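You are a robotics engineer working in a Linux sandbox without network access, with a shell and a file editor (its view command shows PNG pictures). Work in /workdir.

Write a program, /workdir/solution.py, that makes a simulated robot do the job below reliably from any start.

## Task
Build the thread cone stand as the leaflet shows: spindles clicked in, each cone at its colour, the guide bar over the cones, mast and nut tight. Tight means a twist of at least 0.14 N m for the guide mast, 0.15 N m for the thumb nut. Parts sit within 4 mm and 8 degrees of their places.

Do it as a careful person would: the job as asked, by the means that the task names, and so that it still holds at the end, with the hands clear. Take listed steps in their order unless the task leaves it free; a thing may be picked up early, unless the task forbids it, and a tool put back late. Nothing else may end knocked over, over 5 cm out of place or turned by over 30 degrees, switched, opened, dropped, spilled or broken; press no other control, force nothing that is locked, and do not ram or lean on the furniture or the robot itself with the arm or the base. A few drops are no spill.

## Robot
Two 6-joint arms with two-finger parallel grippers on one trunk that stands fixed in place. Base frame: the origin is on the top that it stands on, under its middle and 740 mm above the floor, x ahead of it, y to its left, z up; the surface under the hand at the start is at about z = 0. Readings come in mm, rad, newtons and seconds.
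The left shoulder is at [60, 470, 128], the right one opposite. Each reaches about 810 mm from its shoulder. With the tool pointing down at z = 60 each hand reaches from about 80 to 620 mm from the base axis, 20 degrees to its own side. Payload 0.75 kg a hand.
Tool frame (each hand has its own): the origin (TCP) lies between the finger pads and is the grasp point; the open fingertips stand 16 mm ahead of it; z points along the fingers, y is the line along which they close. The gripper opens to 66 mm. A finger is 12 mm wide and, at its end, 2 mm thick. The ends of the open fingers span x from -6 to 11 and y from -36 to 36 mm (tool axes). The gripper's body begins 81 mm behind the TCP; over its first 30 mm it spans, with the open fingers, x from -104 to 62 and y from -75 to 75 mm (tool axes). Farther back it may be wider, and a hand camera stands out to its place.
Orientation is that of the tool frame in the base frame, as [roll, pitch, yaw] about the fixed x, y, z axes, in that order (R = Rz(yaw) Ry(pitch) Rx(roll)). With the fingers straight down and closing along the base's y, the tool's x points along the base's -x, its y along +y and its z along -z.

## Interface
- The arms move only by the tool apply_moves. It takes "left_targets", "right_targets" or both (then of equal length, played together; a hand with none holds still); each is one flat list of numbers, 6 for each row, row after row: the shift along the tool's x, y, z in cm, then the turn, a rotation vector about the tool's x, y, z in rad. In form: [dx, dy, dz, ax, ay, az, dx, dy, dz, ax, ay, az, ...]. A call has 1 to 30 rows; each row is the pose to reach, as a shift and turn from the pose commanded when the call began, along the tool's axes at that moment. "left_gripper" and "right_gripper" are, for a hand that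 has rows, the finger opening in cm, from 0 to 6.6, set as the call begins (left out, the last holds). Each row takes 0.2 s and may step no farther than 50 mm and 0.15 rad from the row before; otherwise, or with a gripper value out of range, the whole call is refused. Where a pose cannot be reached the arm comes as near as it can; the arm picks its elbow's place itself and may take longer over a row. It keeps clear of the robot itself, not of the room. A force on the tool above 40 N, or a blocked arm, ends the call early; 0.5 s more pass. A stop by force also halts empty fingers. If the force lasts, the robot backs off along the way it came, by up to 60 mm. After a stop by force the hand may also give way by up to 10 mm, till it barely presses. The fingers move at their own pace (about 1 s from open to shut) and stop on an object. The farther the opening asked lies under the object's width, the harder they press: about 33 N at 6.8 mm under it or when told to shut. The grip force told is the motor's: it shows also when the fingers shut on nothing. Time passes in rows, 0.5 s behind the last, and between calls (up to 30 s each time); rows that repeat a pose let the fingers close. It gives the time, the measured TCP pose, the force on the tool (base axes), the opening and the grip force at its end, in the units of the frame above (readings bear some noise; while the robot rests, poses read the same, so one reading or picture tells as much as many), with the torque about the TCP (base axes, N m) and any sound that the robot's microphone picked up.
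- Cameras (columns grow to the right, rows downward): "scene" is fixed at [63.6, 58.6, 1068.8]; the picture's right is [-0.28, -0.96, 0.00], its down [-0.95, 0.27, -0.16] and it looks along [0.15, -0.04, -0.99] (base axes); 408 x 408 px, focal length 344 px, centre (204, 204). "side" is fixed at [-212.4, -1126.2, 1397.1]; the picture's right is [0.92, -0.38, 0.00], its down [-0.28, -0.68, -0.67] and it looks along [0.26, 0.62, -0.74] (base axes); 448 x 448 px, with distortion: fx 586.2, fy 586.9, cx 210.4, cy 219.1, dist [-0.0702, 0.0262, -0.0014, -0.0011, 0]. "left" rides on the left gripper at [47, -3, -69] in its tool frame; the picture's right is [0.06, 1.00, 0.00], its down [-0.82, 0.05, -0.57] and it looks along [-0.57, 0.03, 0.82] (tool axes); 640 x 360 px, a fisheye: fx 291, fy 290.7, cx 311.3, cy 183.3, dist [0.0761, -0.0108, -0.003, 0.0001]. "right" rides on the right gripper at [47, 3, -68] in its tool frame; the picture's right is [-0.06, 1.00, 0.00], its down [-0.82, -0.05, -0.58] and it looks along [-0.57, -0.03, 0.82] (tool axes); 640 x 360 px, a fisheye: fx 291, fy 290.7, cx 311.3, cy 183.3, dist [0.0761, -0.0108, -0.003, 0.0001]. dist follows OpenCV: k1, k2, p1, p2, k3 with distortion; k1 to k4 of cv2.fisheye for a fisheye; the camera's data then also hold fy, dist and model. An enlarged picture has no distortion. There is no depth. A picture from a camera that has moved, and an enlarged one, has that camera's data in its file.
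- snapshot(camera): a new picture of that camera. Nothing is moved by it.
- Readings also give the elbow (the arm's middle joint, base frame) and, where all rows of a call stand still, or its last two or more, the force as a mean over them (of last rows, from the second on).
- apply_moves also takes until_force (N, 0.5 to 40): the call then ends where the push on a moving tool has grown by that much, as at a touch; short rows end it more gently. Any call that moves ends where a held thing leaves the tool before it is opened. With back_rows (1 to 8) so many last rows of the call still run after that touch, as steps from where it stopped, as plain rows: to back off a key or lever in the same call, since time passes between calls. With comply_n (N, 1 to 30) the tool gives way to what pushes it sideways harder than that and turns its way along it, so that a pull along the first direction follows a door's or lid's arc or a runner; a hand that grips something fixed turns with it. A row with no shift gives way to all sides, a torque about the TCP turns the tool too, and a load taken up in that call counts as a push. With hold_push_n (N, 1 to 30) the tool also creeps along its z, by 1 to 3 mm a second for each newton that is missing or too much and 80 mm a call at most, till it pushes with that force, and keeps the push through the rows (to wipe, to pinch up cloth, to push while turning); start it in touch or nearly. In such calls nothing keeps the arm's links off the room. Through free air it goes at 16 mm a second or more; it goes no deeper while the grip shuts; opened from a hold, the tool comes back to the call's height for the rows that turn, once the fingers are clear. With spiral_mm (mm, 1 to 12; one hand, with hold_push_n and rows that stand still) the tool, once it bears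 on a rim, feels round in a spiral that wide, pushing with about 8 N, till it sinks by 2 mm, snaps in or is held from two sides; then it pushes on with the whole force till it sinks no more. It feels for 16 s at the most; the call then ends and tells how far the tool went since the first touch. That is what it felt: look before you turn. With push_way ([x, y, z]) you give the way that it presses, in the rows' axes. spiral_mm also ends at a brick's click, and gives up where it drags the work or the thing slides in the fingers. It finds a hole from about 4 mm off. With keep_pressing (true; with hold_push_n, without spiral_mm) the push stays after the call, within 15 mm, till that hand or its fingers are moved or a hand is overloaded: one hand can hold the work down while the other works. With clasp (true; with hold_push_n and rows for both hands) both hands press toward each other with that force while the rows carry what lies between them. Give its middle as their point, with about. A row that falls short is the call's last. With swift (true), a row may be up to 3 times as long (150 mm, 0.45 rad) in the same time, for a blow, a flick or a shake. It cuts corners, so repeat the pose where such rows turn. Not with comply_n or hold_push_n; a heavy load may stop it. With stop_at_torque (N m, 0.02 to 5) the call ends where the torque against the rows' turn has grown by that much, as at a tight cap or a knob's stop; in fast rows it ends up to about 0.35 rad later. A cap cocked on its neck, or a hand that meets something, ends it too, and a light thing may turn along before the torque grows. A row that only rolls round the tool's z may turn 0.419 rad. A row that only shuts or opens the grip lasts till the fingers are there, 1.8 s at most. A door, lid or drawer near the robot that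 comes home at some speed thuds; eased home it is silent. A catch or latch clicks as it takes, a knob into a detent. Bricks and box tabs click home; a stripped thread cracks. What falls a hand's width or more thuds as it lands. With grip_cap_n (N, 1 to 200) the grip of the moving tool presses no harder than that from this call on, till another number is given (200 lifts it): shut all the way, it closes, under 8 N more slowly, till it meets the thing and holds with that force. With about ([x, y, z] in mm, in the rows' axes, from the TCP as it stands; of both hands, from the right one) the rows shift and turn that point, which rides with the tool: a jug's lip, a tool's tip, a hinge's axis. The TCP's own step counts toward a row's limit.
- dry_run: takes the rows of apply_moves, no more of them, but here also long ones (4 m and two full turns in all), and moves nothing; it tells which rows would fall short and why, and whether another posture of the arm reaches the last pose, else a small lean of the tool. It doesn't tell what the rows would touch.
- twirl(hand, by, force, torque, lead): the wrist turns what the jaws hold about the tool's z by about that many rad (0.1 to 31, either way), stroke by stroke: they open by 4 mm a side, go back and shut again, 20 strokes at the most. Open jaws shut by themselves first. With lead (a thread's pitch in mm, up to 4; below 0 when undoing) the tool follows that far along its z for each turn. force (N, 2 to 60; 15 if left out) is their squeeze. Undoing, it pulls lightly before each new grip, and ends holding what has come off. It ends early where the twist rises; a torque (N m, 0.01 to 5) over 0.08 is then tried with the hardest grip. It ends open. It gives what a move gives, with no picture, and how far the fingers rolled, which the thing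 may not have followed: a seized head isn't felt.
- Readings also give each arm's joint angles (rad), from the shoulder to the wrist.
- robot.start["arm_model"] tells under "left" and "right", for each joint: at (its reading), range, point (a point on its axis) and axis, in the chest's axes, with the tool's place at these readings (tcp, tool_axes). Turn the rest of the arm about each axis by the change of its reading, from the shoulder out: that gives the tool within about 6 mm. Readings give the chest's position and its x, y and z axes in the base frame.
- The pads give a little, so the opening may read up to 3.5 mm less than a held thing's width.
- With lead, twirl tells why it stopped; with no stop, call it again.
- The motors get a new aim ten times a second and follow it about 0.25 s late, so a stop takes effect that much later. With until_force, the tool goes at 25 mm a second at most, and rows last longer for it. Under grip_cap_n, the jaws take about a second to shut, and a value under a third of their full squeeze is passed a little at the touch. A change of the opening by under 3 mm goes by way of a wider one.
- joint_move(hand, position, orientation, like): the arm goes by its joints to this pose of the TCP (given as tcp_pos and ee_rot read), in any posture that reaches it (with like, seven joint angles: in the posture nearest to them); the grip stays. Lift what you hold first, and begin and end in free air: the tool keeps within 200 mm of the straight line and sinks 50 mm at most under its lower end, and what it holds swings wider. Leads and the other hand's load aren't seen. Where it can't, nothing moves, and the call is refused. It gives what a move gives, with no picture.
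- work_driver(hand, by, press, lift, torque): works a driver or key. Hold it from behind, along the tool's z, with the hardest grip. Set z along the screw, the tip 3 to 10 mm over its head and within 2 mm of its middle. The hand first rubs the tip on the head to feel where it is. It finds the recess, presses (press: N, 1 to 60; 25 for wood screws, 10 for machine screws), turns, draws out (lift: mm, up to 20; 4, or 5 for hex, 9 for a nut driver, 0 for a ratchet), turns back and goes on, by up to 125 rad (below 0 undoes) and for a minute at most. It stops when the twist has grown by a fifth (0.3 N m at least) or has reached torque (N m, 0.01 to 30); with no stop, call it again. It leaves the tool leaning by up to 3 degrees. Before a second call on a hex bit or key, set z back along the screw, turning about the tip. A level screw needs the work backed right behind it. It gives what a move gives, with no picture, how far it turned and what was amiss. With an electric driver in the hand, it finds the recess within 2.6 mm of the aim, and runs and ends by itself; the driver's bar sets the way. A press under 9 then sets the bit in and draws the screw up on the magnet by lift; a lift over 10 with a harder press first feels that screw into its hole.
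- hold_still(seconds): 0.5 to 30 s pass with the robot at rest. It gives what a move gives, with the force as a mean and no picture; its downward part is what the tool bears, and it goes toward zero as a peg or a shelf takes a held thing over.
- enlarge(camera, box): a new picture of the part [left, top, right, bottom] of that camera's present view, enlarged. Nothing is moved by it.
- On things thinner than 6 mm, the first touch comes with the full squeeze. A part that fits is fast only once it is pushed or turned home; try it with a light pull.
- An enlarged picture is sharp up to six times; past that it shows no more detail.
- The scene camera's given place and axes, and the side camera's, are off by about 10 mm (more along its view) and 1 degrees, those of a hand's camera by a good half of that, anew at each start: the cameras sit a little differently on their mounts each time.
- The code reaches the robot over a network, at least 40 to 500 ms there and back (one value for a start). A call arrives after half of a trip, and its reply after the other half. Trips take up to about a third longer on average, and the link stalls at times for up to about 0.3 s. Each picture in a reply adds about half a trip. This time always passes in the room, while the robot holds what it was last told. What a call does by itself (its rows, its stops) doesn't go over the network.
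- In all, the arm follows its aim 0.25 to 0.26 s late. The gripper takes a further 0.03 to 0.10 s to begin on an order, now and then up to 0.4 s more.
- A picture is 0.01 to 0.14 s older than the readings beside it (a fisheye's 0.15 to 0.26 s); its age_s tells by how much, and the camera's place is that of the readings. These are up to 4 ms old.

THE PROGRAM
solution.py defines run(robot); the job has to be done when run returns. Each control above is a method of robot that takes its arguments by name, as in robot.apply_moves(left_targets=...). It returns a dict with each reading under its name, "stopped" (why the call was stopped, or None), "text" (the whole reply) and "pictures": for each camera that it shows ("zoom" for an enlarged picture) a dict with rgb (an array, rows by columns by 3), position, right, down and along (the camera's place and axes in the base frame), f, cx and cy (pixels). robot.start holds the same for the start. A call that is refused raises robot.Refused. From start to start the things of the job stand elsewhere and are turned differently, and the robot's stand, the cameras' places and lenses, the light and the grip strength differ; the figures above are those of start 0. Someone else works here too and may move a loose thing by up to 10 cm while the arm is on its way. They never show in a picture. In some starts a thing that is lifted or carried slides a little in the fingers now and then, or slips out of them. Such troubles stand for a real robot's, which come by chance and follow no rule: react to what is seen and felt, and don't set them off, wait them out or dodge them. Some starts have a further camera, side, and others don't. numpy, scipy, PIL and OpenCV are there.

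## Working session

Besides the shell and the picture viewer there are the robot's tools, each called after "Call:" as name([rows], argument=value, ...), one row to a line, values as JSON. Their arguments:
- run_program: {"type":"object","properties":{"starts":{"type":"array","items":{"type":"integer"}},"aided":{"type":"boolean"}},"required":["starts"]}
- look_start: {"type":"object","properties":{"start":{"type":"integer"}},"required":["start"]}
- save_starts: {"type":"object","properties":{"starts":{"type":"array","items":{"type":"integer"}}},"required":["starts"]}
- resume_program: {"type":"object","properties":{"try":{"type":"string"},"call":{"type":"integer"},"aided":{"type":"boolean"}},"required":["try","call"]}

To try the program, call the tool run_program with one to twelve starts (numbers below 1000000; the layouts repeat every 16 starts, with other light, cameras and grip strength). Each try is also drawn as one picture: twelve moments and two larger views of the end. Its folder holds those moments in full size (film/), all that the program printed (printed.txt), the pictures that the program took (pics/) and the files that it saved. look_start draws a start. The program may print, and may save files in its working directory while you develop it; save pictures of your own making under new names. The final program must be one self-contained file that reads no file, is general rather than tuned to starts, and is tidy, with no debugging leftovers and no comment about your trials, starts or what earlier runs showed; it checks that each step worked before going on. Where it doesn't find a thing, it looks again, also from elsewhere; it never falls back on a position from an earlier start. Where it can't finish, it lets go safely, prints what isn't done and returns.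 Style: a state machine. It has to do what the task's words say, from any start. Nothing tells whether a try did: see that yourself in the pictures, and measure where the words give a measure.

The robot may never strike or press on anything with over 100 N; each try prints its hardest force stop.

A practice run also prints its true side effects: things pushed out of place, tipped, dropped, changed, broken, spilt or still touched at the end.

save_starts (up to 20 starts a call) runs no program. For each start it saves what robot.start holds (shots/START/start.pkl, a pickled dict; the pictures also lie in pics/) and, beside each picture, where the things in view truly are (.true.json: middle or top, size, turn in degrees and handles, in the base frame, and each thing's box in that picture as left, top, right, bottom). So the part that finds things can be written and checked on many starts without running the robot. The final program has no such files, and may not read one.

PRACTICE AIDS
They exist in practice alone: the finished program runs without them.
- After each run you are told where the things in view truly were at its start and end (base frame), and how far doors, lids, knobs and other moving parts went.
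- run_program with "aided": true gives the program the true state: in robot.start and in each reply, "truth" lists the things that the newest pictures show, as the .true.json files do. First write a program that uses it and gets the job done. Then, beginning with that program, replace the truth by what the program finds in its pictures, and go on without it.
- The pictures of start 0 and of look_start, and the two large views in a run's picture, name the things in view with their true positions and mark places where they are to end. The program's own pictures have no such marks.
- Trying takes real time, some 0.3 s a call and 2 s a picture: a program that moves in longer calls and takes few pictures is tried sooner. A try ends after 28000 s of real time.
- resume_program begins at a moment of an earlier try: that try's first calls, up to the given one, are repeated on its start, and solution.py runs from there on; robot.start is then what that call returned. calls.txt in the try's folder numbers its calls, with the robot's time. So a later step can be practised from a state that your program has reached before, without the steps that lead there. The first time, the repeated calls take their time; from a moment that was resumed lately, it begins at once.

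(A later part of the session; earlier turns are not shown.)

```bash
cd /workdir; cat src/d_locate.py src/e_fingers.py src/f_room.py
```

```text
# ---------------------------------------------------------------- locating a camera by the base and the mat

class Edges:
    """Short straight edge pieces. Seen from above, each is brighter to the left of its run."""

    def __init__(self, lines):
        pieces = []
        for a, b, kind, channel, step in lines:
            a, b = np.array(a, float), np.array(b, float)
            n = max(1, round(length(b - a) / step))
            pieces += [(a + (b - a) * (i + 0.1) / n, a + (b - a) * (i + 0.9) / n, kind, channel) for i in range(n)]
        self.a, self.b, self.kind, self.channel = (np.array(column) for column in zip(*pieces))


def outline(x0, x1, y0, y1, z, inset=0.0):
    """The four sides of a rectangle, counter-clockwise, each shortened by inset at both ends."""
    corners = np.array([(x1, y0, z), (x1, y1, z), (x0, y1, z), (x0, y0, z)], float)
    sides = zip(corners, np.roll(corners, -1, 0))
    return [(a + unit(b - a) * inset, b - unit(b - a) * inset) for a, b in sides]


def base_edges():
    lines = [(a, b, "base", 1, 14) for a, b in outline(-BASE_HALF[0], BASE_HALF[0], -BASE_HALF[1], BASE_HALF[1], BASE_TOP)]
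    lines += [(a, b, "label", -1, 12) for y in SEATS for a, b in outline(-44.4, -31.6, y - 19.4, y + 19.4, BASE_TOP, 2.5)]
    return Edges(lines)


def mat_edges():
    lines = [(b, a, "mat", 0, 20) for a, b in outline(-149.0, 149.0, -398.4, 398.4, MAT_TOP)]
    lines += [((x, -380, MAT_TOP), (x, 380, MAT_TOP), "grid", 1, 20) for x in (np.arange(14) - 6.5) * 19.96]
    lines += [((-130, y, MAT_TOP), (130, y, MAT_TOP), "grid", 1, 20) for y in np.arange(-19, 20) * 19.975]
    return Edges(lines)


def base_picture(per_mm, margin=20):
    """The base from above as logarithmic colours; the labels are left blank, their frames drawn."""
    k = 8
    half = BASE_HALF + margin
    image = np.full((int(2 * half[0] * k), int(2 * half[1] * k), 3), MAT_COLOUR, np.float32)

    def paint(x0, x1, y0, y1, colour):
        image[int((x0 + half[0]) * k):int((x1 + half[0]) * k), int((y0 + half[1]) * k):int((y1 + half[1]) * k)] = colour

    paint(-BASE_HALF[0], BASE_HALF[0], -BASE_HALF[1], BASE_HALF[1], BASE_COLOUR)
    for y, colour in zip(SEATS, THREAD_COLOURS.values()):
        paint(-45, -31, y - 20, y + 20, (215, 205, 185))
        paint(-44.3, -31.7, y - 19.3, y + 19.3, colour)
        cv2.circle(image, (int((y + half[1]) * k), int(half[0] * k)), int(3.3 * k), (35, 42, 35), -1)
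    image = cv2.resize(image, None, fx=per_mm / k, fy=per_mm / k, interpolation=cv2.INTER_AREA)
    return np.log(cv2.GaussianBlur(image, (0, 0), max(0.7, 0.6 * per_mm)) + 20)


def cells(half, per_mm):
    return (np.arange(int(round(2 * half * per_mm))) + 0.5) / per_mm - half


def search_flat(view, picture, z, around, reach, angles, mix=np.eye(3)):
    """The best match for a flat thing's picture (4 mm to a pixel) near a flat pose: its score and its pose."""
    best = (-1.0, around)
    x, y = (cells(2 * size + reach, 0.25) for size in picture.shape[:2])
    for angle in angles:
        T = around @ flat_pose(0, 0, angle)
        image = np.log(view.from_above(shifted(T, z * UP), x, y)[0] + 20) @ mix
        match = cv2.matchTemplate(image.astype(np.float32), picture, cv2.TM_CCOEFF_NORMED)
        i, j = np.unravel_index(match.argmax(), match.shape)
        if match[i, j] > best[0]:
            best = (match[i, j], T @ flat_pose(4 * i - reach, 4 * j - reach, 0))
    return best


class Bench:
    """The mat and the stand's base. Their edges tell where a camera truly is."""

    MARKS = ([(0, y, 9, 9) for y in SEATS] + [(-38, y + end, 11, 12) for y in SEATS for end in (-16, 16)]
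             + [(x, y, 12, 12) for x in (-50, 50) for y in (-155, 155)])

    def __init__(self):
        self.base = self.mat = None
        self.base_edges, self.mat_edges = base_edges(), mat_edges()
        self.pictures = {per_mm: base_picture(per_mm) for per_mm in (0.25, 1, 2)}

    def search_base(self, view, around, reach, angles):
        return search_flat(view, self.pictures[0.25], BASE_TOP, around, reach, angles)

    def search_mat(self, view):
        """The mat is the green rectangle round the base."""
        picture = np.outer(*(np.abs(cells(half + 16, 0.25)) < half for half in MAT_HALF)).astype(np.float32)
        return search_flat(view, picture, MAT_TOP, self.base, 160, span(0.3, 0.01), np.array([-0.8, 1.0, -0.4]))

    def marks(self, view, base, reach, per_mm):
        """Holes, label ends and corners of the base that show clearly: their places and pixels."""
        top = shifted(base, BASE_TOP * UP)
        half = (BASE_HALF + 20).astype(int)
        image = np.log(view.from_above(top, cells(half[0] + reach, per_mm), cells(half[1] + reach, per_mm))[0] + 20)
        places, pixels = [], []
        for x, y, a, b in self.MARKS:
            r0, r1, c0, c1 = np.array([x - a + half[0], x + a + half[0], y - b + half[1], y + b + half[1]]).astype(int) * per_mm
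            extra = 2 * reach * per_mm
            match = cv2.matchTemplate(image[r0:r1 + extra, c0:c1 + extra], self.pictures[per_mm][r0:r1, c0:c1],
                                      cv2.TM_CCOEFF_NORMED)
            i, j = np.unravel_index(match.argmax(), match.shape)
            if match[i, j] > 0.78 and 0 < i < extra and 0 < j < extra:
                found = np.array([i + summit(*match[i - 1:i + 2, j]), j + summit(*match[i, j - 1:j + 2])]) / per_mm - reach
                places.append((x, y, BASE_TOP))
                pixels.append(view.project(carry(top, [x + found[0], y + found[1], 0])))
        return np.array(places).reshape(-1, 3), np.array(pixels).reshape(-1, 2)

    def fit_marks(self, view, spread):
        """Moves the view onto the base's marks, from up to a few centimetres off."""
        prior, x = view.T, np.zeros(6)
        for reach, per_mm, noise in ((24, 1, 3.0), (8, 2, 1.0)):
            places, pixels = self.marks(view, self.base, reach, per_mm)
            if len(places) < 5:
                view.T = prior
                return False
            points = carry(self.base, places)
            x = least_squares(lambda x: np.r_[(view.project(points, nudged(prior, x)) - pixels).ravel() / noise, x / spread],
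                              x, loss="cauchy", x_scale=spread).x
            view.T = nudged(prior, x)
        return True

    def base_colour(self, view):
        """The base's colour in this picture, as a logarithm; from the mat if the base is out of view."""
        for T, points, gain in ((self.base, grid(span(25, 6) + 8, span(145, 10), [BASE_TOP]), 1.0),
                                (self.mat, grid(span(140, 10), span(390, 10), [MAT_TOP]), BASE_COLOUR / MAT_COLOUR)):
            if T is None:
                continue
            uv = view.project(carry(T, points))
            colours = sample(view.rgb, uv[view.inside(uv, 2)]) + 2
            green = colours[(colours[:, 1] > 1.03 * colours[:, 0]) & (colours[:, 1] > 35)]
            if len(green) > 25:
                green = green[green[:, 1] > 0.75 * np.percentile(green[:, 1], 90 if T is self.base else 55)]
                return np.log(np.median(green, 0) * gain)
        return np.log(BASE_COLOUR)

    def measure(self, view, T, edges, reach, reference):
        """Where the edge pieces show: their middles, the pixels found and the normals in the picture."""
        run = np.linspace(0, 1, 11)[None, :, None]
        points = carry(T, edges.a[:, None] * (1 - run) + edges.b[:, None] * run)
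        middles, uv = points[:, 5], view.project(points)
        sight = unit(middles - view.eye)
        is_grid = edges.kind == "grid"
        usable = view.inside(uv, reach + 4).all(1) & (sight @ view.T[:3, 2] > 0.3) & (sight[:, 2] < -0.3)
        usable &= length(uv[:, -1] - uv[:, 0]) > np.where(is_grid, 10, 4)
        for height in (0, BASE_TOP - MAT_TOP):
            local = carry(inverse(self.base), middles + sight * height / np.minimum(sight[:, 2:], -0.1))
            usable &= ~(is_grid & (np.abs(local[:, :2]) < BASE_HALF + 8).all(1))
        middles, uv, kind, channel = middles[usable], uv[usable], edges.kind[usable], edges.channel[usable]
        rows = np.arange(len(uv))
        normals = unit(uv[:, -1] - uv[:, 0]) @ np.array([[0.0, -1.0], [1.0, 0.0]])
        if not len(rows):
            return middles, uv[:, 5], normals
        offsets = span(reach + 4, 0.5)
        patches = sample(view.rgb, uv[:, :, None] + normals[:, None, None] * offsets[:, None])
        profiles = patches.mean(1)
        slopes = 2 * gaussian_filter1d(profiles, 1.6, axis=1, order=1)
        ridges = -4 * gaussian_filter1d(profiles[..., 1], 2.0, axis=1, order=2, truncate=6)
        inward = profiles[:, -3:].mean(1) - profiles[:, :3].mean(1)
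        response = np.select([kind[:, None] == "grid", kind[:, None] == "label"],
                             [ridges, (slopes * unit(inward)[:, None]).sum(-1)], slopes[rows, :, channel])
        j = response[:, 8:-8].argmax(1) + 8
        before, peak, after = response[rows, j - 1], response[rows, j], response[rows, j + 1]
        found = uv[:, 5] + normals * (offsets[j] + 0.5 * summit(before, peak, after))[:, None]
        right, left = (np.log(profiles[rows, j + side] + 2) - reference for side in (-6, 6))
        even = np.all([patches[rows, :, j + side, 1].std(1) < 0.1 * profiles[rows, j + side, 1] for side in (-6, 6)], 0)

        def green(colour, darkest, brightest):
            return (colour[:, 1] - colour[:, 0] > -0.05) & (colour[:, 1] > darkest) & (colour[:, 1] < brightest)

        fits = np.select(
            [kind == "base", kind == "mat", kind == "grid"],
            [green(left, -0.4, 0.3) & green(right, -1.2, -0.2) & even,
             green(right, -1.1, -0.3) & (left[:, 0] - right[:, 0] > 0.3) & even,
             green(left, -1.1, -0.3) & green(right, -1.1, -0.3) & even & (np.abs(left - right)[:, 1] < 0.04) & (peak > 0.6)],
            green(right, -0.4, 0.3) & even & (peak > 10))
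        good = fits & (peak > before) & (peak >= after)
        return middles[good], found[good], normals[good]

    def fit_edges(self, view, doubt, base_doubt=0.05, reaches=(7, 4, 2.5)):
        """Refines the view's pose from a prediction with covariance doubt. The base may have slid
        on the mat by base_doubt (mm). Gives the information gained, the base's pose and the number
        of pieces that agree on the base and on the mat."""
        prior, base_prior, x = view.T, self.base, np.zeros(9)
        firmness = block_diag(np.linalg.inv(doubt), np.diag(np.array([base_doubt, base_doubt, base_doubt / 150]) ** -2.0))
        steps = np.diag([1e-2] * 3 + [1e-5] * 3 + [1e-2, 1e-2, 1e-5])
        base = base_prior
        for reach in reaches:
            reference = self.base_colour(view)
            sets = [self.measure(view, base, self.base_edges, reach, reference)]
            if self.mat is not None:
                sets.append(self.measure(view, self.mat, self.mat_edges, reach, reference))
            points, found, normals = (np.concatenate(column) for column in zip(*sets))
            on_base = np.arange(len(points)) < len(sets[0][0])
            local = carry(inverse(base), points)

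            def misfits(x):
                now = np.where(on_base[:, None], carry(base_prior @ flat_pose(*x[6:]), local), points)
                return ((view.project(now, nudged(prior, x[:6])) - found) * normals).sum(1)

            r = misfits(x)
            J = np.stack([(misfits(x + step) - r) / step.max() for step in steps], 1)
            noise = np.where(on_base, 0.7, 1.0) * max(0.16 * reach, 0.4)
            change, trust = np.zeros(9), np.ones(len(r))
            for _ in range(10):
                weighted = J * (trust / noise ** 2)[:, None]
                change = -np.linalg.solve(weighted.T @ J + firmness, weighted.T @ r + firmness @ x)
                trust = 1 / (1 + ((r + J @ change) / (2 * noise)) ** 2) ** 2
            x = x + change
            view.T, base = nudged(prior, x[:6]), base_prior @ flat_pose(*x[6:])
        agree = trust > 0.4
        return (weighted.T @ J)[:6, :6], base, int((agree & on_base).sum()), int((agree & ~on_base).sum())


# ---------------------------------------------------------------- locating a hand's camera by its own fingers

FINGER_OUTLINE = np.array([(14.6, 15.0, -15.0), (8.7, 1.4, 15.3), (8.55, -0.1, 15.4), (-1.3, -0.1, 15.2), (-23.2, 6.0, -45.0)])


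def finger_points(opening):
    """Points on the outline of both fingers, and for each a neighbour to whose right the finger lies."""
    points, neighbours = [], []
    for side in (-1, 1):
        corners = (FINGER_OUTLINE + [0, opening / 2, 0]) * [1, side, 1]
        for k, count in ((0, 10), (2, 5), (3, 14)):
            a, b = corners[k], corners[k + 1]
            run = a + (b - a) * np.linspace(0.2, 0.85, count)[:, None]
            points.append(run)
            neighbours.append(run - side * unit(b - a))
    return np.concatenate(points), np.concatenate(neighbours)


def fit_mount(calibration, shots):
    """Teaches the calibration the camera's place on the hand, from (view, opening) pairs."""
    prior, x = calibration.mount(), np.zeros(6)
    spread = np.r_[[4.0] * 3, [0.03] * 3]
    for reach in (20, 10, 4, 2):
        found = []
        for view, opening in shots:
            points, neighbours = finger_points(opening)
            uv = view.project(points, nudged(prior, x))
            normals = unit(view.project(neighbours, nudged(prior, x)) - uv) @ np.array([[0.0, -1.0], [1.0, 0.0]])
            offsets = span(reach + 3, 0.5)
            profiles = sample(view.rgb, uv[:, None] + normals[:, None] * offsets[:, None]).mean(-1)
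            slopes = gaussian_filter1d(profiles, 1.6, axis=1, order=1)
            dark = np.percentile(view.rgb.mean(-1), 12) + 14
            j = (slopes[:, 6:-6] * (profiles[:, :-12] < dark)).argmax(1) + 6
            rows = np.arange(len(j))
            good = (slopes[rows, j] > 2) & (profiles[rows, j - 6] < dark) & view.inside(uv, reach)
            shift = offsets[j] + 0.5 * summit(*(slopes[rows, j + k] for k in (-1, 0, 1)))
            found.append((view, points[good], (uv + normals * shift[:, None])[good], normals[good]))

        def misfits(x):
            rows = [((view.project(points, nudged(prior, x)) - pixels) * normals).sum(1) for view, points, pixels, normals in found]
            return np.r_[np.concatenate(rows) / max(0.15 * reach, 0.4), x / spread]

        fit = least_squares(misfits, x, loss="cauchy", x_scale=spread)
        x = fit.x
    if (np.abs(fit.fun) < 2).sum() < 25 * len(shots):
        raise Trouble("the fingers do not show clearly")
    calibration.learn_mount(nudged(prior, x), fit.jac.T @ fit.jac)


# ---------------------------------------------------------------- keeping clear of things

def block(T, half, round_=False):
    """An obstacle: a box, or a cylinder along z, with its middle at T."""
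    return inverse(T), np.array(half, float), round_


def post(x, y, radius, top):
    return block(flat_pose(x, y, 0, top / 2), (radius, radius, top / 2), True)


def hand_balls(opening):
    """Balls (x, y, z, radius) that fill the hand, with some margin everywhere but at the fingertips."""
    balls = []
    for z in (14, 10, 5, -2, -10, -20, -32, -45, -55, -68):
        back, front, inner, outer = (np.interp(-z, (-15, 15, 45, 55, 68), values) for values in
                                     ((-1.5, -12, -23, -26, -17), (8.7, 15, 26, 31, 24), (0, 3, 6, 7, 7), (1.5, 15, 27, 28, 28)))
        radius = 0.55 * (outer - inner)
        balls += [(x, side * (opening + inner + outer) / 2, z, radius)
                  for x in np.linspace(back + 0.8 * radius, front - 0.8 * radius, 4) for side in (-1, 1)]
    balls += [(x, y, -91, 17) for x in (-6, 21) for y in np.linspace(-63, 63, 8)]
    balls += [(40, 0, -81, 16), (54, 0, -81, 16), (-26, -12, -98, 13), (-26, 12, -98, 13)]
    balls += [(x, y, z + 0.4 * (-90 - x), 22) for x in (-90, -57) for y in (-11, 11) for z in (-124, -152, -180)]
    balls += [(0, 0, z, 38) for z in (-135, -165, -200)]
    balls = np.array(balls, float)
    balls[:, 3] += np.clip((5 - balls[:, 2]) / 15, 0, 3)
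    return balls


def gaps(blocks, balls):
    """The least distance to any block for each set of balls (..., n, 4)."""
    points, radii = balls[..., :3].reshape(-1, 3).astype(np.float32), balls[..., 3].ravel()
    least = np.full(len(points), 60.0)
    for T, half, round_ in blocks:
        local = np.abs(points @ T[:3, :3].T.astype(np.float32) + T[:3, 3].astype(np.float32))
        near = np.nonzero((local[:, 0] < half[0] + 90) & (local[:, 1] < half[1] + 90) & (local[:, 2] < half[2] + 90))[0]
        out = local[near] - half
        if round_:
            out = np.c_[np.hypot(local[near, 0], local[near, 1]) - half[0], out[:, 2]]
        distance = length(np.maximum(out, 0)) + np.minimum(out.max(1, initial=-1e9), 0)
        least[near] = np.minimum(least[near], distance - radii[near])
    return least.reshape(balls.shape[:-1]).min(-1)


def placed(T, balls):
    points = carry(T, balls[:, :3])
    return np.concatenate([points, np.broadcast_to(balls[:, 3:], points.shape[:-1] + (1,))], -1)


class Mover:
    """Plans free ways for one arm among a list of blocks."""

    def __init__(self, arm, blocks, opening, load=None):
        self.arm, self.blocks = arm, blocks
        self.balls = hand_balls(opening) if load is None else np.r_[hand_balls(opening), load]

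    def body(self, q):
        """Balls that fill the hand, its load and the forearm in these postures."""
        _, elbow, wrist = self.arm.linkage.forward(q + self.arm.calibration.theta[:6])
        fore = elbow[..., None, :] + (wrist - elbow)[..., None, :] * np.linspace(0, 0.9, 7)[:, None]
        fore = np.concatenate([fore + self.arm.calibration.theta[10:13], np.full(fore.shape[:-1] + (1,), 45.0)], -1)
        return np.concatenate([placed(self.arm.tool_at(q), self.balls), fore], -2)

    def clearance(self, q):
        return gaps(self.blocks, self.body(q))

    def rate(self, poses, least=0.8):
        """A cost for each of n short runs of poses (n, k, 4, 4); infinite if it is out of reach or blocked."""
        q = self.arm.posture(poses)
        reached = (self.arm.linkage.slack(q).min(1) > 0.07) & (np.abs(np.diff(q, axis=1)).max((1, 2), initial=0) < 0.7)
        room = np.full(len(q), -np.inf)
        if reached.any():
            room[reached] = self.clearance(q[reached]).min(1)
        _, _, elbow, roll, pitch, spin = np.moveaxis(np.abs(q), -1, 0)
        strain = 25 * np.maximum(1.15 - elbow, 0) + 4 * roll + 25 * np.maximum(0.6 - pitch, 0) + 5 * np.maximum(spin - 2.4, 0)
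        return np.where(room > least, strain.max(1) + 60 / (2 + np.clip(room, 0, 25)), np.inf)

    def between(self, a, b, step=14.0):
        """Postures from a (left out) to b, about step apart."""
        probe = self.arm.linkage.forward(a + (b - a) * np.linspace(0, 1, 6)[:, None])[0]
        extremes = self.balls[np.r_[self.balls[:, :3].argmin(0), self.balls[:, :3].argmax(0)], :3]
        way = length(np.diff(carry(probe, extremes), axis=0)).max(1).sum()
        count = int(max(way / step, np.abs(b - a).max() / (step / 220))) + 1
        return a + (b - a) * (np.arange(1, count + 1) / count)[:, None]

    def raised(self, q, height, inward=0.0, back=0.0, aside=0.0):
        T = backed(self.arm.linkage.forward(q)[0], back)
        toward = unit((self.arm.linkage.shoulder - T[:3, 3]) * [1, 1, 0])
        lifted = self.arm.linkage.backward(shifted(T, height * UP + inward * toward + aside * np.cross(UP, toward)))
        lifted[2] = max(lifted[2], self.arm.linkage.crank + 0.25)
        return np.clip(lifted, *(self.arm.linkage.limits + [0.05, -0.05]).T)

    def exits(self, q, roundabout):
        """Short runs of postures that lead from q up and away."""
        lifts = [(30, 0, 0), (65, 0, 0), (0, 0, 60), (65, 40, 0), (110, 0, 0), (60, 0, 70), (110, 70, 0),
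                 (160, 40, 0), (160, 120, 0), (120, 40, 80), (220, 150, 0)]
        detours = np.random.default_rng(0).uniform((0, -40, 0, -80), (70, 120, 50, 80), (50, 4)) if roundabout else lifts[1:5]
        firsts = [self.raised(q, *detour) for detour in detours]
        runs = [[q]] + [[q, self.raised(q, *lift)] for lift in lifts] + [[q, first, self.raised(first, 140, 100)] for first in firsts]
        return runs + [[q, *self.arm.trail[skip:skip + 2]] for skip in (0, 1) if roundabout]

    def effort(self, way):
        """Long ways count against a route, and so does travel low over the table."""
        tcp = self.arm.linkage.forward(np.array(way))[0][:, :3, 3]
        steps, low = np.diff(tcp, axis=0), np.maximum(170 - np.minimum(tcp[1:, 2], tcp[:-1, 2]), 0)
        turning = np.abs(np.diff(way, axis=0))[:, 3:].max(1)
        return (length(steps) + 40 + 30 * turning + (length(steps[:, :2]) + 60 * turning) * low / 40).sum()

    def route(self, goal):
        """Corner postures of a free way to the goal; near its ends the margin shrinks to what is there."""
        ends = np.array([self.arm.q, goal])
        poses, room = self.arm.linkage.forward(ends)[0], self.clearance(ends)
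        legs = {}

        def free(way, margin):
            for a, b in zip(way, way[1:]):
                key = (a.tobytes(), b.tobytes())
                if key not in legs:
                    path = self.between(a, b)
                    away = difference(self.arm.linkage.forward(path)[0][:, None], poses)
                    legs[key] = self.clearance(path), length(away[..., :3]) + 100 * length(away[..., 3:])
                clearance, away = legs[key]
                if (clearance < np.minimum((room - 2 + 0.006 * margin * away).min(1), margin)).any():
                    return False
            return True

        for margin, roundabout in ((22, False), (13, False), (13, True), (6, True)):
            outs, ins = ([run for run in self.exits(q, roundabout) if free(run, margin)] for q in ends)
            for way in sorted((out + run[::-1] for out in outs for run in ins), key=self.effort)[:250]:
                if free(way, margin):
                    return way
        raise Trouble(f"the {self.arm.side} arm finds no free way")

    def go(self, goal, grip=None, pace=40.0):
        """Travels to a posture, slowly where things are near, and pauses at the corners."""
        corners, rows = self.route(goal), []
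        for a, b in zip(corners, corners[1:]):
            fine = self.between(a, b, 4.0)
            speed = np.clip(self.clearance(fine), 10, pace)
            speed = np.minimum(speed, 12 + 2.5 * np.minimum(np.arange(len(fine)), np.arange(len(fine))[::-1]))
            clock = np.floor(np.cumsum(4.0 / speed))
            rows += list(fine[:-1][np.diff(clock) > 0]) + [b, b]
        self.arm.trail = corners[::-1]
        self.arm.follow(rows, grip)
```

```bash
cd /workdir; cat src/g_shapes.py
```

```text
# ---------------------------------------------------------------- shapes, and fitting them to pictures

class Solid:
    """A shape that stands on its origin. It looks the same after each of its turns about z."""

    def __init__(self, radius, height, turns):
        self.radius, self.height = radius, height
        self.middle, self.reach = UP * height / 2, np.hypot(radius, height / 2)
        self.turns = pose(about(2, turns))

    def resting(self, x, y, level, azimuth=0.0, tilt=0.0):
        """Its pose on a level surface with its middle over x, y and its top tilted toward the azimuth."""
        R = about(2, azimuth) @ about(1, tilt)
        return pose(R, np.r_[np.array([x, y]) - (R @ self.middle)[:2], level - (self.corners @ R[2]).min()])

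    def wobble(self, T, doubt, most=0.12):
        """Likely nudges of the solid where it rests, if its place is known to about doubt (mm)."""
        hinges = [T[:3, k] * min(0.6 * doubt / lever, most) for k, lever in self.levers.items()]
        return freedom(T, carry(T, self.middle), np.diag([doubt, doubt, min(doubt, 2.0)]), hinges)

    def apart(self, A, B):
        """How far the solid's ends lie apart in two poses."""
        return length(carry(A, self.ends) - carry(B, self.ends)).max(-1)


class Slab(Solid):
    """A box that is long in y, with rings (y, radius) drawn on its top."""

    def __init__(self, width, long, height, rings=()):
        super().__init__(np.hypot(width, long) / 2, height, [0, np.pi])
        self.half, self.rings = np.array([width, long, height]) / 2, rings
        self.corners = self.middle + grid(*[(-1, 1)] * 3) * self.half
        self.ends = np.array([(0, -long / 2, 0), (0, long / 2, 0), (0, 0, height)], float)
        self.hull, self.levers = self.corners, {0: 2 * long, 1: long, 2: long / 2}
        self.body = grid(np.array([-0.3, 0.3]) * width, np.linspace(-0.47, 0.47, 10) * long, [height])

    def radius_at(self, z):
        return self.half[0] + 0 * z

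    def outline(self, eye):
        points, tangents, contour = [], [], []
        seen = np.sign(eye - self.middle) * (np.abs(eye - self.middle) > self.half)
        for along in range(3):
            i, j = (along + 1) % 3, (along + 2) % 3
            count = int(np.clip(2 * self.half[along] / 2.5, 2, 44))
            for a, b in grid((-1, 1), (-1, 1)):
                if seen[i] == a or seen[j] == b:
                    run = np.zeros((count, 3))
                    run[:, along], run[:, i], run[:, j] = cells(1, count / 2), a, b
                    points.append(self.middle + run * self.half), tangents.append(np.eye(3)[along] + 0 * run)
                    contour.append(np.full(count, (seen[i] == a) != (seen[j] == b)))
        for y, radius in self.rings if eye[2] > self.height + 0.2 * length(eye) else ():
            radial = ring(16)
            points.append(radius * radial + (0, y, self.height)), tangents.append(np.cross(UP, radial))
            contour.append(np.ones(16, bool))
        return (np.concatenate(column) for column in (points, tangents, contour))

    def hides(self, eye, points, margin=0.0):
        sight = unit(eye - points) + 1e-9
        low, high = ((self.middle + side * (self.half + margin) - points) / sight for side in (-1, 1))
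        enters, leaves = np.minimum(low, high).max(1), np.maximum(low, high).min(1)
        return (leaves > np.maximum(enters, 0.7)) & (enters < length(eye - points))

    def blocks(self, T):
        return [block(T @ pose(p=self.middle), self.half)]

    def balls(self):
        radius = 1.2 * self.half[2]
        spots = grid(np.array([-1, 1]) * (self.half[0] - 0.7 * radius), span(self.half[1] - radius, 12), [self.half[2]])
        return np.c_[spots, np.full(len(spots), radius)]


def ring(count):
    angles = np.linspace(0, 2 * np.pi, int(count), endpoint=False)
    return np.c_[np.cos(angles), np.sin(angles), 0 * angles]


class Round(Solid):
    """A solid of revolution about z. The profile (radius, z) runs from the foot to the top."""

    def __init__(self, profile, bores=(), cuts=(), crease=0.85):
        self.profile = np.array([(0, profile[0][1]), *profile, (0, profile[-1][1])], float)
        super().__init__(*self.profile.max(0), np.arange(36) * np.pi / 18)
        self.bores, self.crease = bores, crease
        self.corners = np.array([(side * radius, 0, z) for radius, z in self.profile for side in (-1, 1)])
        self.ends = np.outer([0, self.height], UP)
        self.hull = np.concatenate([radius * ring(8) + z * UP for radius, z in self.profile[1:-1]])
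        self.body = np.concatenate([0.7 * self.radius_at(z) * ring(5) + z * UP for z in self.height * np.array([0.15, 0.3, 0.5, 0.8])])
        self.levers = {0: self.reach, 1: self.reach}
        self.cuts = (0, *cuts, self.height)
        run = unit(np.diff(self.profile, axis=0))
        self.normals = np.c_[run[:, 1], -run[:, 0]]

    def radius_at(self, z):
        return np.interp(z, self.profile[:, 1] + 1e-4 * np.arange(len(self.profile)), self.profile[:, 0])

    def holds(self, points, margin=0.0):
        z = points[..., 2]
        within = np.hypot(points[..., 0], points[..., 1]) < self.radius_at(np.clip(z, 0.01, self.height - 0.01)) + margin
        return within & (z > -margin) & (z < self.height + margin)

    def outline(self, eye):
        """Points of the edges that may show from the eye, their tangents, and whether they lie on the contour."""
        points, tangents, contour = [], [], []

        def facing(k, radial, point):
            return ((eye - point) * (self.normals[k, 0] * radial + self.normals[k, 1] * UP)).sum(-1) > 0

        for k, (radius, z) in enumerate(self.profile[1:-1]):
            radial = ring(np.clip(2.2 * radius, 12, 36))
            circle = radius * radial + z * UP
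            below, above = facing(k, radial, circle), facing(k + 1, radial, circle)
            convex = self.normals[k, 0] * self.normals[k + 1, 1] > self.normals[k, 1] * self.normals[k + 1, 0]
            shown = (below != above) & convex | below & above & (self.normals[k] @ self.normals[k + 1] < self.crease)
            points.append(circle[shown]), tangents.append(np.cross(UP, radial[shown])), contour.append((below != above)[shown])
        for radius, z in self.bores:
            if (eye[2] - z) * (1 if z else -1) > 0.25 * length(eye):
                radial = ring(np.clip(2.2 * radius, 12, 36))
                points.append(radius * radial + z * UP), tangents.append(np.cross(UP, radial)), contour.append(radial[:, 0] > 2)
        for (r0, z0), (r1, z1), (outward, upward) in zip(self.profile, self.profile[1:], self.normals):
            cosine = (outward * r0 + upward * (z0 - eye[2])) / max(outward * np.hypot(eye[0], eye[1]), 1e-9)
            if z1 - z0 > 2.5 and abs(cosine) < 0.97:
                count = int(np.clip((z1 - z0) / 3.5, 2, 16))
                share = (np.arange(count)[:, None] + 0.5) / count
                for angle in np.arctan2(eye[1], eye[0]) + np.arccos(cosine) * np.array([-1, 1]):
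                    radial = np.array([np.cos(angle), np.sin(angle), 0])
                    a, b = r0 * radial + z0 * UP, r1 * radial + z1 * UP
                    points.append(a + (b - a) * share), tangents.append(unit(b - a) + 0 * share), contour.append(share[:, 0] > 0)
        points, tangents, contour = (np.concatenate(column) for column in (points, tangents, contour))
        shown = ~self.hides(eye, points, -0.25)
        return points[shown], tangents[shown], contour[shown]

    def hides(self, eye, points, margin=0.0):
        """Whether the solid stands between the eye and the points."""
        sight = unit(eye - points)
        beyond = np.maximum(((self.middle - points) * sight).sum(-1) - self.reach, 0)
        steps = np.minimum(beyond[:, None] + np.linspace(0.7, 2 * self.reach, 70), length(eye - points)[:, None])
        return self.holds(points[:, None] + sight[:, None] * steps[..., None], margin).any(1)

    def blocks(self, T):
        """Cylinders that cover the solid."""
        levels = self.cuts
        radii = [self.radius_at(np.linspace(a + 0.1, b - 0.1, 12)).max() for a, b in zip(levels, levels[1:])]
        return [block(T @ pose(p=(0, 0, (a + b) / 2)), (r, r, (b - a) / 2), True) for a, b, r in zip(levels, levels[1:], radii)]

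    def balls(self):
        """Small balls on the surface, for keeping the part clear of others while it is carried."""
        levels = np.linspace(3, self.height - 3, int(self.height / max(7, 0.6 * self.radius)) + 2)
        if self.radius < 4:
            return np.array([(0, 0, z, self.radius) for z in levels])
        return np.array([((r - 3) * np.cos(a), (r - 3) * np.sin(a), z, 3) for z, r in zip(levels, self.radius_at(levels))
                         for a in np.linspace(0, 2 * np.pi, int(4 + r / 2.5), endpoint=False)])


def fingers_hide(tool, opening, eye, points, margin=1.2):
    """Whether a finger stands between the eye and the points (all in the world)."""
    eye, points = carry(inverse(tool), eye), carry(inverse(tool), points)
    z = np.linspace(15.4 + margin, -60, 52)
    share = (z - eye[2]) / np.maximum(points[:, 2:] - eye[2], 1e-6)
    x, y = (eye[k] + (points[:, k:k + 1] - eye[k]) * share for k in (0, 1))
    depth = np.maximum(15.4 - z, 0)
    return ((share > 0) & (share < 1) & (x > -1.3 - 0.365 * depth - margin) & (x < 8.7 + 0.2 * depth + margin)
            & (np.abs(y) > opening / 2 + 0.1 * depth - margin) & (np.abs(y) < opening / 2 + 1.4 + 0.45 * depth + margin)).any(1)


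def edge_field(view, blur):
    """How clearly and in what direction (doubled angle) the picture has an edge near each pixel."""
    if "edges" not in view.cache:
        image = cv2.GaussianBlur(np.log(view.rgb + 25), (0, 0), 1.1)
        gx, gy = cv2.Sobel(image, -1, 1, 0, ksize=3) / 8, cv2.Sobel(image, -1, 0, 1, ksize=3) / 8
        field = np.dstack([(gx * gx - gy * gy).mean(-1), 2 * (gx * gy).mean(-1)])
        strength = length(field)
        nearby = cv2.dilate(strength, np.ones((5, 5), np.uint8))
        view.cache["edges"] = (field / (nearby + 0.008 ** 2)[..., None]).astype(np.float32)
    blur = round(float(blur), 1)
    if blur not in view.cache:
        view.cache[blur] = cv2.GaussianBlur(view.cache["edges"], (0, 0), blur) * np.float32(np.hypot(blur, 0.9) / 0.9)
    return view.cache[blur]


class Sighting:
    """The edges of a shape at about the pose T as one view would show them."""

    def __init__(self, shape, T, view, whole=False):
        self.view = view
        self.points, self.tangents, self.contour = shape.outline(carry(inverse(T), view.eye))
        world = carry(T, self.points)
        shown = np.ones(len(world), bool) if whole else view.inside(view.project(world), 3) & ~view.hidden(world)
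        self.points, self.tangents, self.contour = self.points[shown], self.tangents[shown], self.contour[shown]
        self.weights = np.where(self.contour, 1.0, 0.6)
        self.scale = view.scale(np.median(world[shown], 0) if shown.any() else T[:3, 3])
        self.along = unit(view.project(carry(T, self.points + 0.1 * self.tangents)) - view.project(carry(T, self.points)))
        self.normals = self.along @ np.array([[0.0, -1.0], [1.0, 0.0]])

    def likeness(self, poses, blur):
        """The weighted count of edges that show, for each of many poses."""
        uv = self.view.project(carry(poses, self.points))
        field = sample(edge_field(self.view, np.clip(blur * self.scale, 0.8, 9)), uv)
        nx, ny = self.normals.T
        return (np.minimum(field[..., 0] * (nx * nx - ny * ny) + field[..., 1] * 2 * nx * ny, 1) * self.view.inside(uv)) @ self.weights

    def measure(self, T, reach):
        """The pixel of the likeliest edge for each point, and how clear that edge is (0 to 1)."""
        uv = self.view.project(carry(T, self.points))
        reach = np.clip(reach * self.scale, 1.5, 25)
        offsets, rows = span(reach + 3, 0.5), np.arange(len(uv))
        strips = uv[:, None, None] + self.normals[:, None, None] * offsets[:, None, None] + self.along[:, None, None] * span(2, 1)[:, None]
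        profiles = sample(self.view.rgb, strips).mean(2)
        slopes = 2 * length(gaussian_filter1d(profiles, 2.0, axis=1, order=1)) / (length(profiles) + 43)
        clear = slopes / (slopes + 0.012)
        peaks = (slopes > np.roll(slopes, 1, 1)) & (slopes >= np.roll(slopes, -1, 1)) & (np.abs(offsets) <= reach)
        merit = clear * peaks * np.exp(-0.7 * (offsets / reach) ** 2)
        j = merit[:, 1:-1].argmax(1) + 1
        shift = offsets[j] + 0.5 * summit(*(slopes[rows, j + k] for k in (-1, 0, 1)))
        return uv + self.normals * shift[:, None], np.clip(2.2 * clear[rows, j] - 0.35, 0, 1) * peaks[rows, j]


def freedom(T, pivot, shifts=(), turns=()):
    """Columns of likely nudges of T: the given shifts, and the given turns about the pivot."""
    return np.array([np.r_[shift, 0, 0, 0] for shift in shifts] + [np.r_[np.cross(w, T[:3, 3] - pivot), w] for w in turns]).T


def polish(shape, T, prior, spread, views, reaches):
    """Fits the outline from the pose T. Gives the pose, the share of edges that agree, and what doubt remains."""
    u = np.linalg.lstsq(spread, difference(T, prior), rcond=None)[0]
    for reach in reaches:
        T = nudged(prior, spread @ u)
        sightings = [sighting for sighting in (Sighting(shape, T, view) for view in views) if len(sighting.points) > 5]
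        if not sightings:
            return prior, 0.0, spread
        poses = nudged(prior, (u + 1e-3 * np.r_[np.zeros((1, len(u))), np.eye(len(u))]) @ spread.T)
        columns = []
        for sighting in sightings:
            pixels, clear = sighting.measure(T, reach)
            misfit = ((sighting.view.project(carry(poses, sighting.points)) - pixels) * sighting.normals).sum(-1)
            columns.append((misfit.T / max(0.3 * reach * sighting.scale, 0.5), clear * sighting.weights, sighting.weights))
        misfit, clear, weights = (np.concatenate(column) for column in zip(*columns))
        r, J = misfit[:, 0], (misfit[:, 1:] - misfit[:, :1]) / 1e-3
        change, trust = np.zeros(len(u)), clear
        for _ in range(8):
            H = 0.3 * (J.T * trust) @ J + np.eye(len(u))
            change = -np.linalg.solve(H, 0.3 * (J.T * trust) @ r + u)
            trust = clear / (1 + ((r + J @ change) / 2) ** 2) ** 2
        u = u + change
    return nudged(prior, spread @ u), trust.sum() / max(weights.sum(), 25), spread @ np.linalg.cholesky(np.linalg.inv(H))


def fit_shape(shape, prior, spread, views, draws=1500):
    """The pose of a shape near the prior, within the freedom given by the columns of spread."""
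    sightings = [sighting for sighting in (Sighting(shape, prior, view) for view in views) if len(sighting.points) > 5]
    if not sightings:
        return prior, 0.0, spread
    dice = np.random.default_rng(0)
    wander = shape.apart(nudged(prior, spread.T), prior).max()
    pool, width = np.zeros((1, spread.shape[1])), 1.2
    for blur in (0.3 * wander, 0.15 * wander, 0.07 * wander):
        u = np.r_[pool, pool[dice.integers(len(pool), size=draws)] + width * dice.standard_normal((draws, spread.shape[1]))]
        poses = nudged(prior, u @ spread.T)
        merit = sum(sighting.likeness(poses, blur) for sighting in sightings) - 0.3 * (u ** 2).sum(1)
        pool, width = u[np.argsort(-merit)[:25]], width * 0.35
    starts = []
    for T in nudged(prior, pool @ spread.T):
        if all(shape.apart(T, other) > 1.5 for other in starts):
            starts.append(T)
    fits = [polish(shape, T, prior, spread, views, (1.6, 0.9, 0.5, 0.3)) for T in starts[:3]]
    return max(fits, key=lambda fit: fit[1])


MAST = Round([(12.5, 0), (12.5, 28), (6, 32), (6, 130), (11.9, 130), (11.9, 150), (3, 150), (3, 165.5), (2, 167)], [(5, 0)], (32, 130, 150))
SPINDLE = Round([(2, 0), (3, 1.2), (3, 78.8), (2, 80)])
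ADAPTER = Round([(17, 0), (17, 8), (13, 8), (9.9, 34)], [(3.6, 0), (3.6, 34)], (8, 21))
CONE = Round([(17.5, 0), (17.5, 5), (21, 5), (23.5, 10), (17.5, 68), (15.2, 72), (9, 72), (8, 82)], [(14, 0), (4.3, 82)],
             (30, 50, 72), 0.3)
NUT = Round([(13.8, 0), (13.8, 13), (12, 16)])
BAR = Slab(20, 264, 9, [(0, 3.5)] + [(y, 6) for y in SEATS])
RACK = Slab(28, 171, 20, [(y, 4) for y in RACK_HOLES])
BASE = Slab(*2 * BASE_HALF, BASE_TOP)
STUD = Round([(4, 0), (4, 9.5), (3, 11)])
```

```bash
cd /workdir; cat src/h_layout.py
```

```text
# ---------------------------------------------------------------- the parts and where they are

PAD = np.array([1.5, 0.0, 6.0])
ON_AXIS = np.array([0.0, 0.0, 6.0])
TIP_CORNERS = np.array([(-1.3, 0.0, 15.3), (8.6, 0.0, 15.3)])
BACK_OFF = 45.0


class Grasp:
    """A way to hold a part: the pads at a height on its axis, the fingers leaning off that axis.
    A bite limits how far the fingertips reach past the axis, for thin parts that lie."""

    def __init__(self, shape, height, lean, cost, bite=np.inf, pad=PAD):
        self.height, self.lean, self.cost = height, np.radians(lean), cost
        T = pose(DOWN @ about(1, -self.lean), height * UP) @ pose(p=-pad)
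        forward = np.sign(T[0, 2])
        T[0, 3] -= forward * max((carry(T, TIP_CORNERS)[:, 0] * forward).max() - bite, 0)
        self.T = flat_pose(0, 0, np.pi / 2) @ T
        self.pad = carry(inverse(self.T), height * UP)
        self.width = 2 * shape.radius_at(np.clip(height + span(8, 1), 0.1, shape.height - 0.1)).max()
        self.opening = min(self.width + 18, 66.0)
        run = np.array([backed(self.T, distance) for distance in (0, 15, 30)])
        self.possible = gaps(shape.blocks(np.eye(4)), placed(run, hand_balls(self.opening))).min() > 1


class Kind:
    """One sort of part. Its foot meets the stand at the height entry and ends at the height rest."""

    def __init__(self, name, shape, lying, balance, entry, rest, grasps, guide=None):
        self.name, self.shape, self.lying, self.balance = name, shape, np.radians(lying), balance
        self.entry, self.rest, self.guide = entry, rest, guide
        self.depth, self.likeness, self.play = 3.0, 0.4, {'cone': 4}.get(name, 2.0)
        self.landing = {"mast": 30.3, "nut": 188.0}.get(name, rest)
        self.turning = Grasp(shape, {"mast": 143, "nut": 12}.get(name, 0), 0, 0, np.inf, ON_AXIS)
        self.grasps = [grasp for grasp in (Grasp(shape, *style) for style in grasps) if grasp.possible]


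def styles(height, costs, *more):
    return [(height, lean, cost, *more) for lean, cost in costs.items()]


ANY_LEAN = {0: 2, 15: 0, 30: 1, 45: 4, 60: 9, -15: 3, -30: 5, -45: 7, -60: 12}
OVERTURNING = {lean: 10 for lean in (90, 120, 135, 150, -90, -120, -135, -150)}
KINDS = {kind.name: kind for kind in (
    Kind("mast", MAST, 90.3, 73, 36.0, BASE_TOP,
         styles(140, {0: 0, 15: 2, 30: 5, 45: 9, -15: 4}) + styles(85, {45: 12, 60: 12, -45: 14, -60: 14})),
    Kind("spindle", SPINDLE, 90, 40, BASE_TOP, 13.0,
         styles(54, {20: 2, 30: 0, 45: 4}) + styles(49, {53: 10, 60: 16}) + styles(44, {35: 12, 45: 12, 60: 14, -45: 18}, 1.8)),
    Kind("adapter", ADAPTER, 105.3, 13, 94.0, BASE_TOP, styles(23, ANY_LEAN) + styles(16, OVERTURNING), "spindle"),
    Kind("cone", CONE, 95.9, 36, 94.0, 33.0, styles(56, ANY_LEAN) + styles(40, {45: 8, 60: 10, -45: 10, -60: 12, 90: 10})),
    Kind("bar", BAR, 90, 4.5, 192.0, 175.0, styles(11.5, {0: 0}) + styles(12.5, {12: 3, -12: 3, 25: 8, -25: 8}), "mast"),
    Kind("nut", NUT, 90, 9, 192.0, 184.0,
         styles(12, {0: 0}, np.inf, ON_AXIS) + styles(11, {30: 20, 45: 20, -45: 20}) + styles(6, OVERTURNING), "mast"))}
KIT = {"mast": 1, "spindle": 4, "adapter": 4, "cone": 4, "bar": 1, "nut": 1}


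class Part:
    """A part of the kit. Its pose T is None while it is lost; its seat is None while it is loose."""

    def __init__(self, kind, colour=None):
        self.kind, self.shape, self.colour = kind, kind.shape, colour
        self.T = self.seat = None
        self.doubt = 3.0
        self.failures = 0

    def __str__(self):
        return f"{self.colour} cone" if self.colour else self.kind.name


class Seat:
    """A place on the stand, with the part that has been put there."""

    def __init__(self, kind, y, colour=None):
        self.kind, self.y, self.colour = kind, y, colour
        self.part = None
        self.done = False

    def __str__(self):
        return f"{self.colour + ' ' if self.colour else ''}{self.kind.name}" + (f" at {self.y:+.0f} mm" if self.y else "")


class Layout(Bench):
    """All that is known to stand on the table."""

    def __init__(self):
        super().__init__()
        self.pole, self.shoulders = np.zeros(2), []
        self.parts = [Part(KINDS[name]) for name, count in KIT.items() if name != "cone" for _ in range(count)]
        self.parts += [Part(KINDS["cone"], colour) for colour in THREAD_COLOURS]
        self.seats = []
        self.rack = self.rests = None
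        self.clutter = []

    def list_seats(self, colours):
        """The seats in the leaflet's order of steps; colours are those of the labels, by seat."""
        self.seats = [Seat(KINDS["mast"], 0)]
        self.seats += [Seat(KINDS[name], y) for name in ("spindle", "adapter") for y in sorted(SEATS)]
        self.seats += [Seat(KINDS["cone"], y, colours[y]) for y in sorted(SEATS, key=abs)]
        self.seats += [Seat(KINDS["bar"], 0), Seat(KINDS["nut"], 0)]

    def seat_pose(self, seat, z=None):
        return self.base @ pose(p=(0, seat.y, seat.kind.rest if z is None else z))

    def move_base(self, base):
        for part in self.parts:
            if part.seat:
                part.T = base @ inverse(self.base) @ part.T
        self.base = base

    def level(self, points):
        """The height of the surface under the points."""
        on = [(np.abs(carry(inverse(T), points)[..., :2]) < half).all(-1) for T, half in ((self.base, BASE_HALF), (self.mat, MAT_HALF))]
        return np.select(on, [BASE_TOP, MAT_TOP], 0.0)

    def guide(self, seat):
        """The part over whose top the seat's part has to go, if any."""
        return next((other.part for other in self.seats if other.kind.name == seat.kind.guide and other.y == seat.y), None)

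    def lift(self, part):
        """How far to lift a part to get it clear, also of the spindle or stud that it may be on."""
        seats = [seat for seat in self.seats if seat.kind is part.kind and length((self.seat_pose(seat) - part.T)[:2, 3]) < 12]
        return max([30.0] + [seat.kind.entry + 12 - part.T[2, 3] for seat in seats])

    def locate(self, view, doubt):
        """Corrects a view's predicted pose, and the base's. Gives the information gained, or None."""
        predicted, off = view.T, np.sqrt(np.diag(doubt)[:3].max())
        if off > 12:
            view.T = self.base @ inverse(self.search_base(view, self.base, 60, span(0.12, 0.02))[1]) @ view.T
        if off > 1.5 and self.fit_marks(view, np.r_[[15.0] * 3, [0.07] * 3]):
            doubt = np.diag(np.r_[[5.0] * 3, [0.03] * 3] ** 2)
        information, base, on_base, on_mat = self.fit_edges(view, doubt, 0.7)
        if on_base + on_mat < 25:
            view.T = predicted
            return None
        self.move_base(base)
        return information

    def solids(self, *but):
        solids = [(BASE, self.base), (STUD, shifted(self.base, BASE_TOP * UP))]
        solids += [(RACK, self.rack)] if self.rack is not None else []
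        return solids + [(part.shape, part.T) for part in self.parts if part not in but and part.T is not None]

    def leaflet(self):
        """The leaflet leans back from just behind the mat."""
        foot = self.mat @ pose(about(1, np.radians(27)), (MAT_HALF[0] + 20, 0, 0))
        return block(foot @ pose(p=(150, 0, 150)), (150, 330, 170))

    def fixtures(self):
        """What stands round the work and is not to be touched."""
        x, y = self.pole
        blocks = [self.leaflet(), post(x, y, 40, 1200), post(x, y, 75, 30)]
        for x, y, _ in self.shoulders:
            blocks += [post(x, y, 112, 25), post(x, y, 82, 90), post(x, y, 62, 165)]
        return blocks + self.clutter

    def blocks(self, but=None):
        blocks = [block(flat_pose(0, 0, 0, -50), (3000, 3000, 50)), block(self.mat, (*MAT_HALF, MAT_TOP))]
        if self.rests is not None:
            blocks.append(block(self.rests, (21, 95, 10)))
        return blocks + self.fixtures() + [b for shape, T in self.solids(but) for b in shape.blocks(T)]


# ---------------------------------------------------------------- choosing hands and grasps

class Transfer:
    """One hand takes a part to its seat or, if seat is None, to a resting pose on the way."""

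    def __init__(self, hand, part, grasp, turn_, seat, goal):
        self.hand, self.part, self.grasp, self.seat, self.goal = hand, part, grasp, seat, goal
        self.grip = turn_ @ grasp.T


class Planner:
    """Finds grasps that are free both where a part is and where it goes."""

    def __init__(self, layout, hands):
        self.layout, self.hands = layout, hands

    def rate(self, hand, part, T, grasps, rises, blocks):
        """The least cost of each grasp with the part at T, and the part's turn that gives it."""
        costs, turns = np.full(len(grasps), np.inf), [None] * len(grasps)
        for k, grasp in enumerate(grasps):
            tools = T @ part.shape.turns @ grasp.T
            slant = np.abs(tools[:, 2, 1])
            usable = np.nonzero((tools[:, 2, 2] < -0.45) & (slant < 0.4))[0]
            if len(usable):
                runs = np.stack([tools, backed(tools, BACK_OFF)] + [shifted(tools, rise * UP) for rise in rises], 1)[usable]
                cost = Mover(hand, blocks, grasp.opening).rate(runs) + 40 * slant[usable]
                costs[k] = cost.min() + 0.3 * abs(grasp.height - part.kind.balance) * np.sin(tilt_of(T))
                turns[k] = part.shape.turns[usable[cost.argmin()]]
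        return costs, turns

    def at_rest(self, part, T):
        blocks = self.layout.blocks(part)
        return [self.rate(hand, part, T, part.kind.grasps, [30], blocks) for hand in self.hands]

    def at_seat(self, part, seat):
        kind, blocks = part.kind, self.layout.blocks(part)
        drop = kind.entry - kind.rest
        costs = [self.rate(hand, part, self.layout.seat_pose(seat), kind.grasps, [drop / 2, drop + 22], blocks)[0] for hand in self.hands]
        return np.array(costs) + np.array([np.inf if kind.name == "nut" and grasp.lean else 0 for grasp in kind.grasps])

    def best(self, part, picks, places, seat, goal):
        """The cheapest transfer, and its cost."""
        total = np.array([costs for costs, _ in picks]) + places + [grasp.cost for grasp in part.kind.grasps]
        if part.failures:
            total += np.random.default_rng(part.failures).uniform(0, 5 * min(part.failures, 4), total.shape)
        h, k = np.unravel_index(total.argmin(), total.shape)
        if not np.isfinite(total[h, k]):
            return np.inf, None
        return total[h, k], Transfer(self.hands[h], part, part.kind.grasps[k], picks[h][1][k], seat, goal)

    def screwing(self, seat):
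        """The hand that can best turn the seat's part from above, and the tool's pose with the wrist wound back."""
        grasp, options = seat.kind.turning, []
        tools = self.layout.seat_pose(seat) @ seat.kind.shape.turns @ grasp.T
        for hand in self.hands:
            tool = tools[np.abs(hand.posture(tools)[:, 5]).argmin()]
            cost = Mover(hand, self.layout.blocks(seat.part), grasp.opening).rate(np.array([[tool, backed(tool, 35)]]))[0]
            options.append((cost, hand, tools[np.abs(hand.posture(tools)[:, 5] + hand.STROKE - 0.1).argmin()]))
        cost, hand, tool = min(options, key=lambda option: option[0])
        if not np.isfinite(cost):
            raise Trouble(f"no hand can turn the {seat}")
        return hand, tool

    def resting_poses(self, part, upright):
        """Free spots on the mat for setting the part down, those between the arms first."""
        layout = self.layout
        spots = carry(layout.mat, grid(span(120, 15), span(360, 20), [0.0]))
        blocks = layout.blocks(part)[2:]
        extent = part.shape.radius if upright else part.shape.reach
        room = gaps(blocks, np.c_[spots[:, :2], np.full((len(spots), 2), (20.0, 0.0))][:, None]) - extent
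        room = np.minimum(room, (MAT_HALF - np.abs(carry(inverse(layout.mat), spots)[:, :2])).min(1) + 8 - extent)
        reach = np.max([length(spots[:, :2] - shoulder[:2]) for shoulder in layout.shoulders], 0)
        chosen = []
        for i in np.argsort(reach - 2 * np.minimum(room, 30)):
            if room[i] > 12 and len(chosen) < 7 and all(length(spots[i] - other) > 50 for other in chosen):
                chosen.append(spots[i])
        if upright:
            return [part.shape.resting(x, y, MAT_TOP) for x, y, _ in chosen]
        return [part.shape.resting(x, y, MAT_TOP, azimuth, part.kind.lying) for x, y, _ in chosen[:3]
                for azimuth in np.arange(4) * np.pi / 2]

    def next_transfer(self, seats, parts):
        """The best transfer toward one of the seats, by way of a resting pose if there is no direct one."""
        pairs = [(seat, part) for seat in seats for part in parts if part.colour == seat.colour]
        picks = {part: self.at_rest(part, part.T) for part in {part for _, part in pairs}}
        places = {seat: self.at_seat(part, seat) for seat, part in dict(pairs).items()}
        options = []
        for seat, part in pairs:
            cost, transfer = self.best(part, picks[part], places[seat], seat, None)
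            options.append((cost + 8 * seats.index(seat) + 10 * part.failures, transfer))
        cost, transfer = min(options, key=lambda option: option[0])
        if cost < 75:
            return transfer
        pairs.sort(key=lambda pair: np.min([costs for costs, _ in picks[pair[1]]]) + 10 * pair[1].failures)
        for seat, part in pairs[:4]:
            upright = tilt_of(part.T) < 2.3 and part.kind.name != "spindle"
            for T in self.resting_poses(part, upright):
                there = self.at_rest(part, T)
                first, relay = self.best(part, picks[part], np.array([costs for costs, _ in there]), None, T)
                second = self.best(part, there, places[seat], seat, None)[0]
                if tilt_of(T) < tilt_of(part.T) - 1:
                    second = min(second, 150)
                options.append((max(first, second) + 25, relay))
            if min(cost for cost, _ in options) < 100:
                break
        cost, transfer = min(options, key=lambda option: option[0])
        if not np.isfinite(cost):
            raise Trouble(f"no hand can bring the {pairs[0][1]} to its seat")
        return transfer
```

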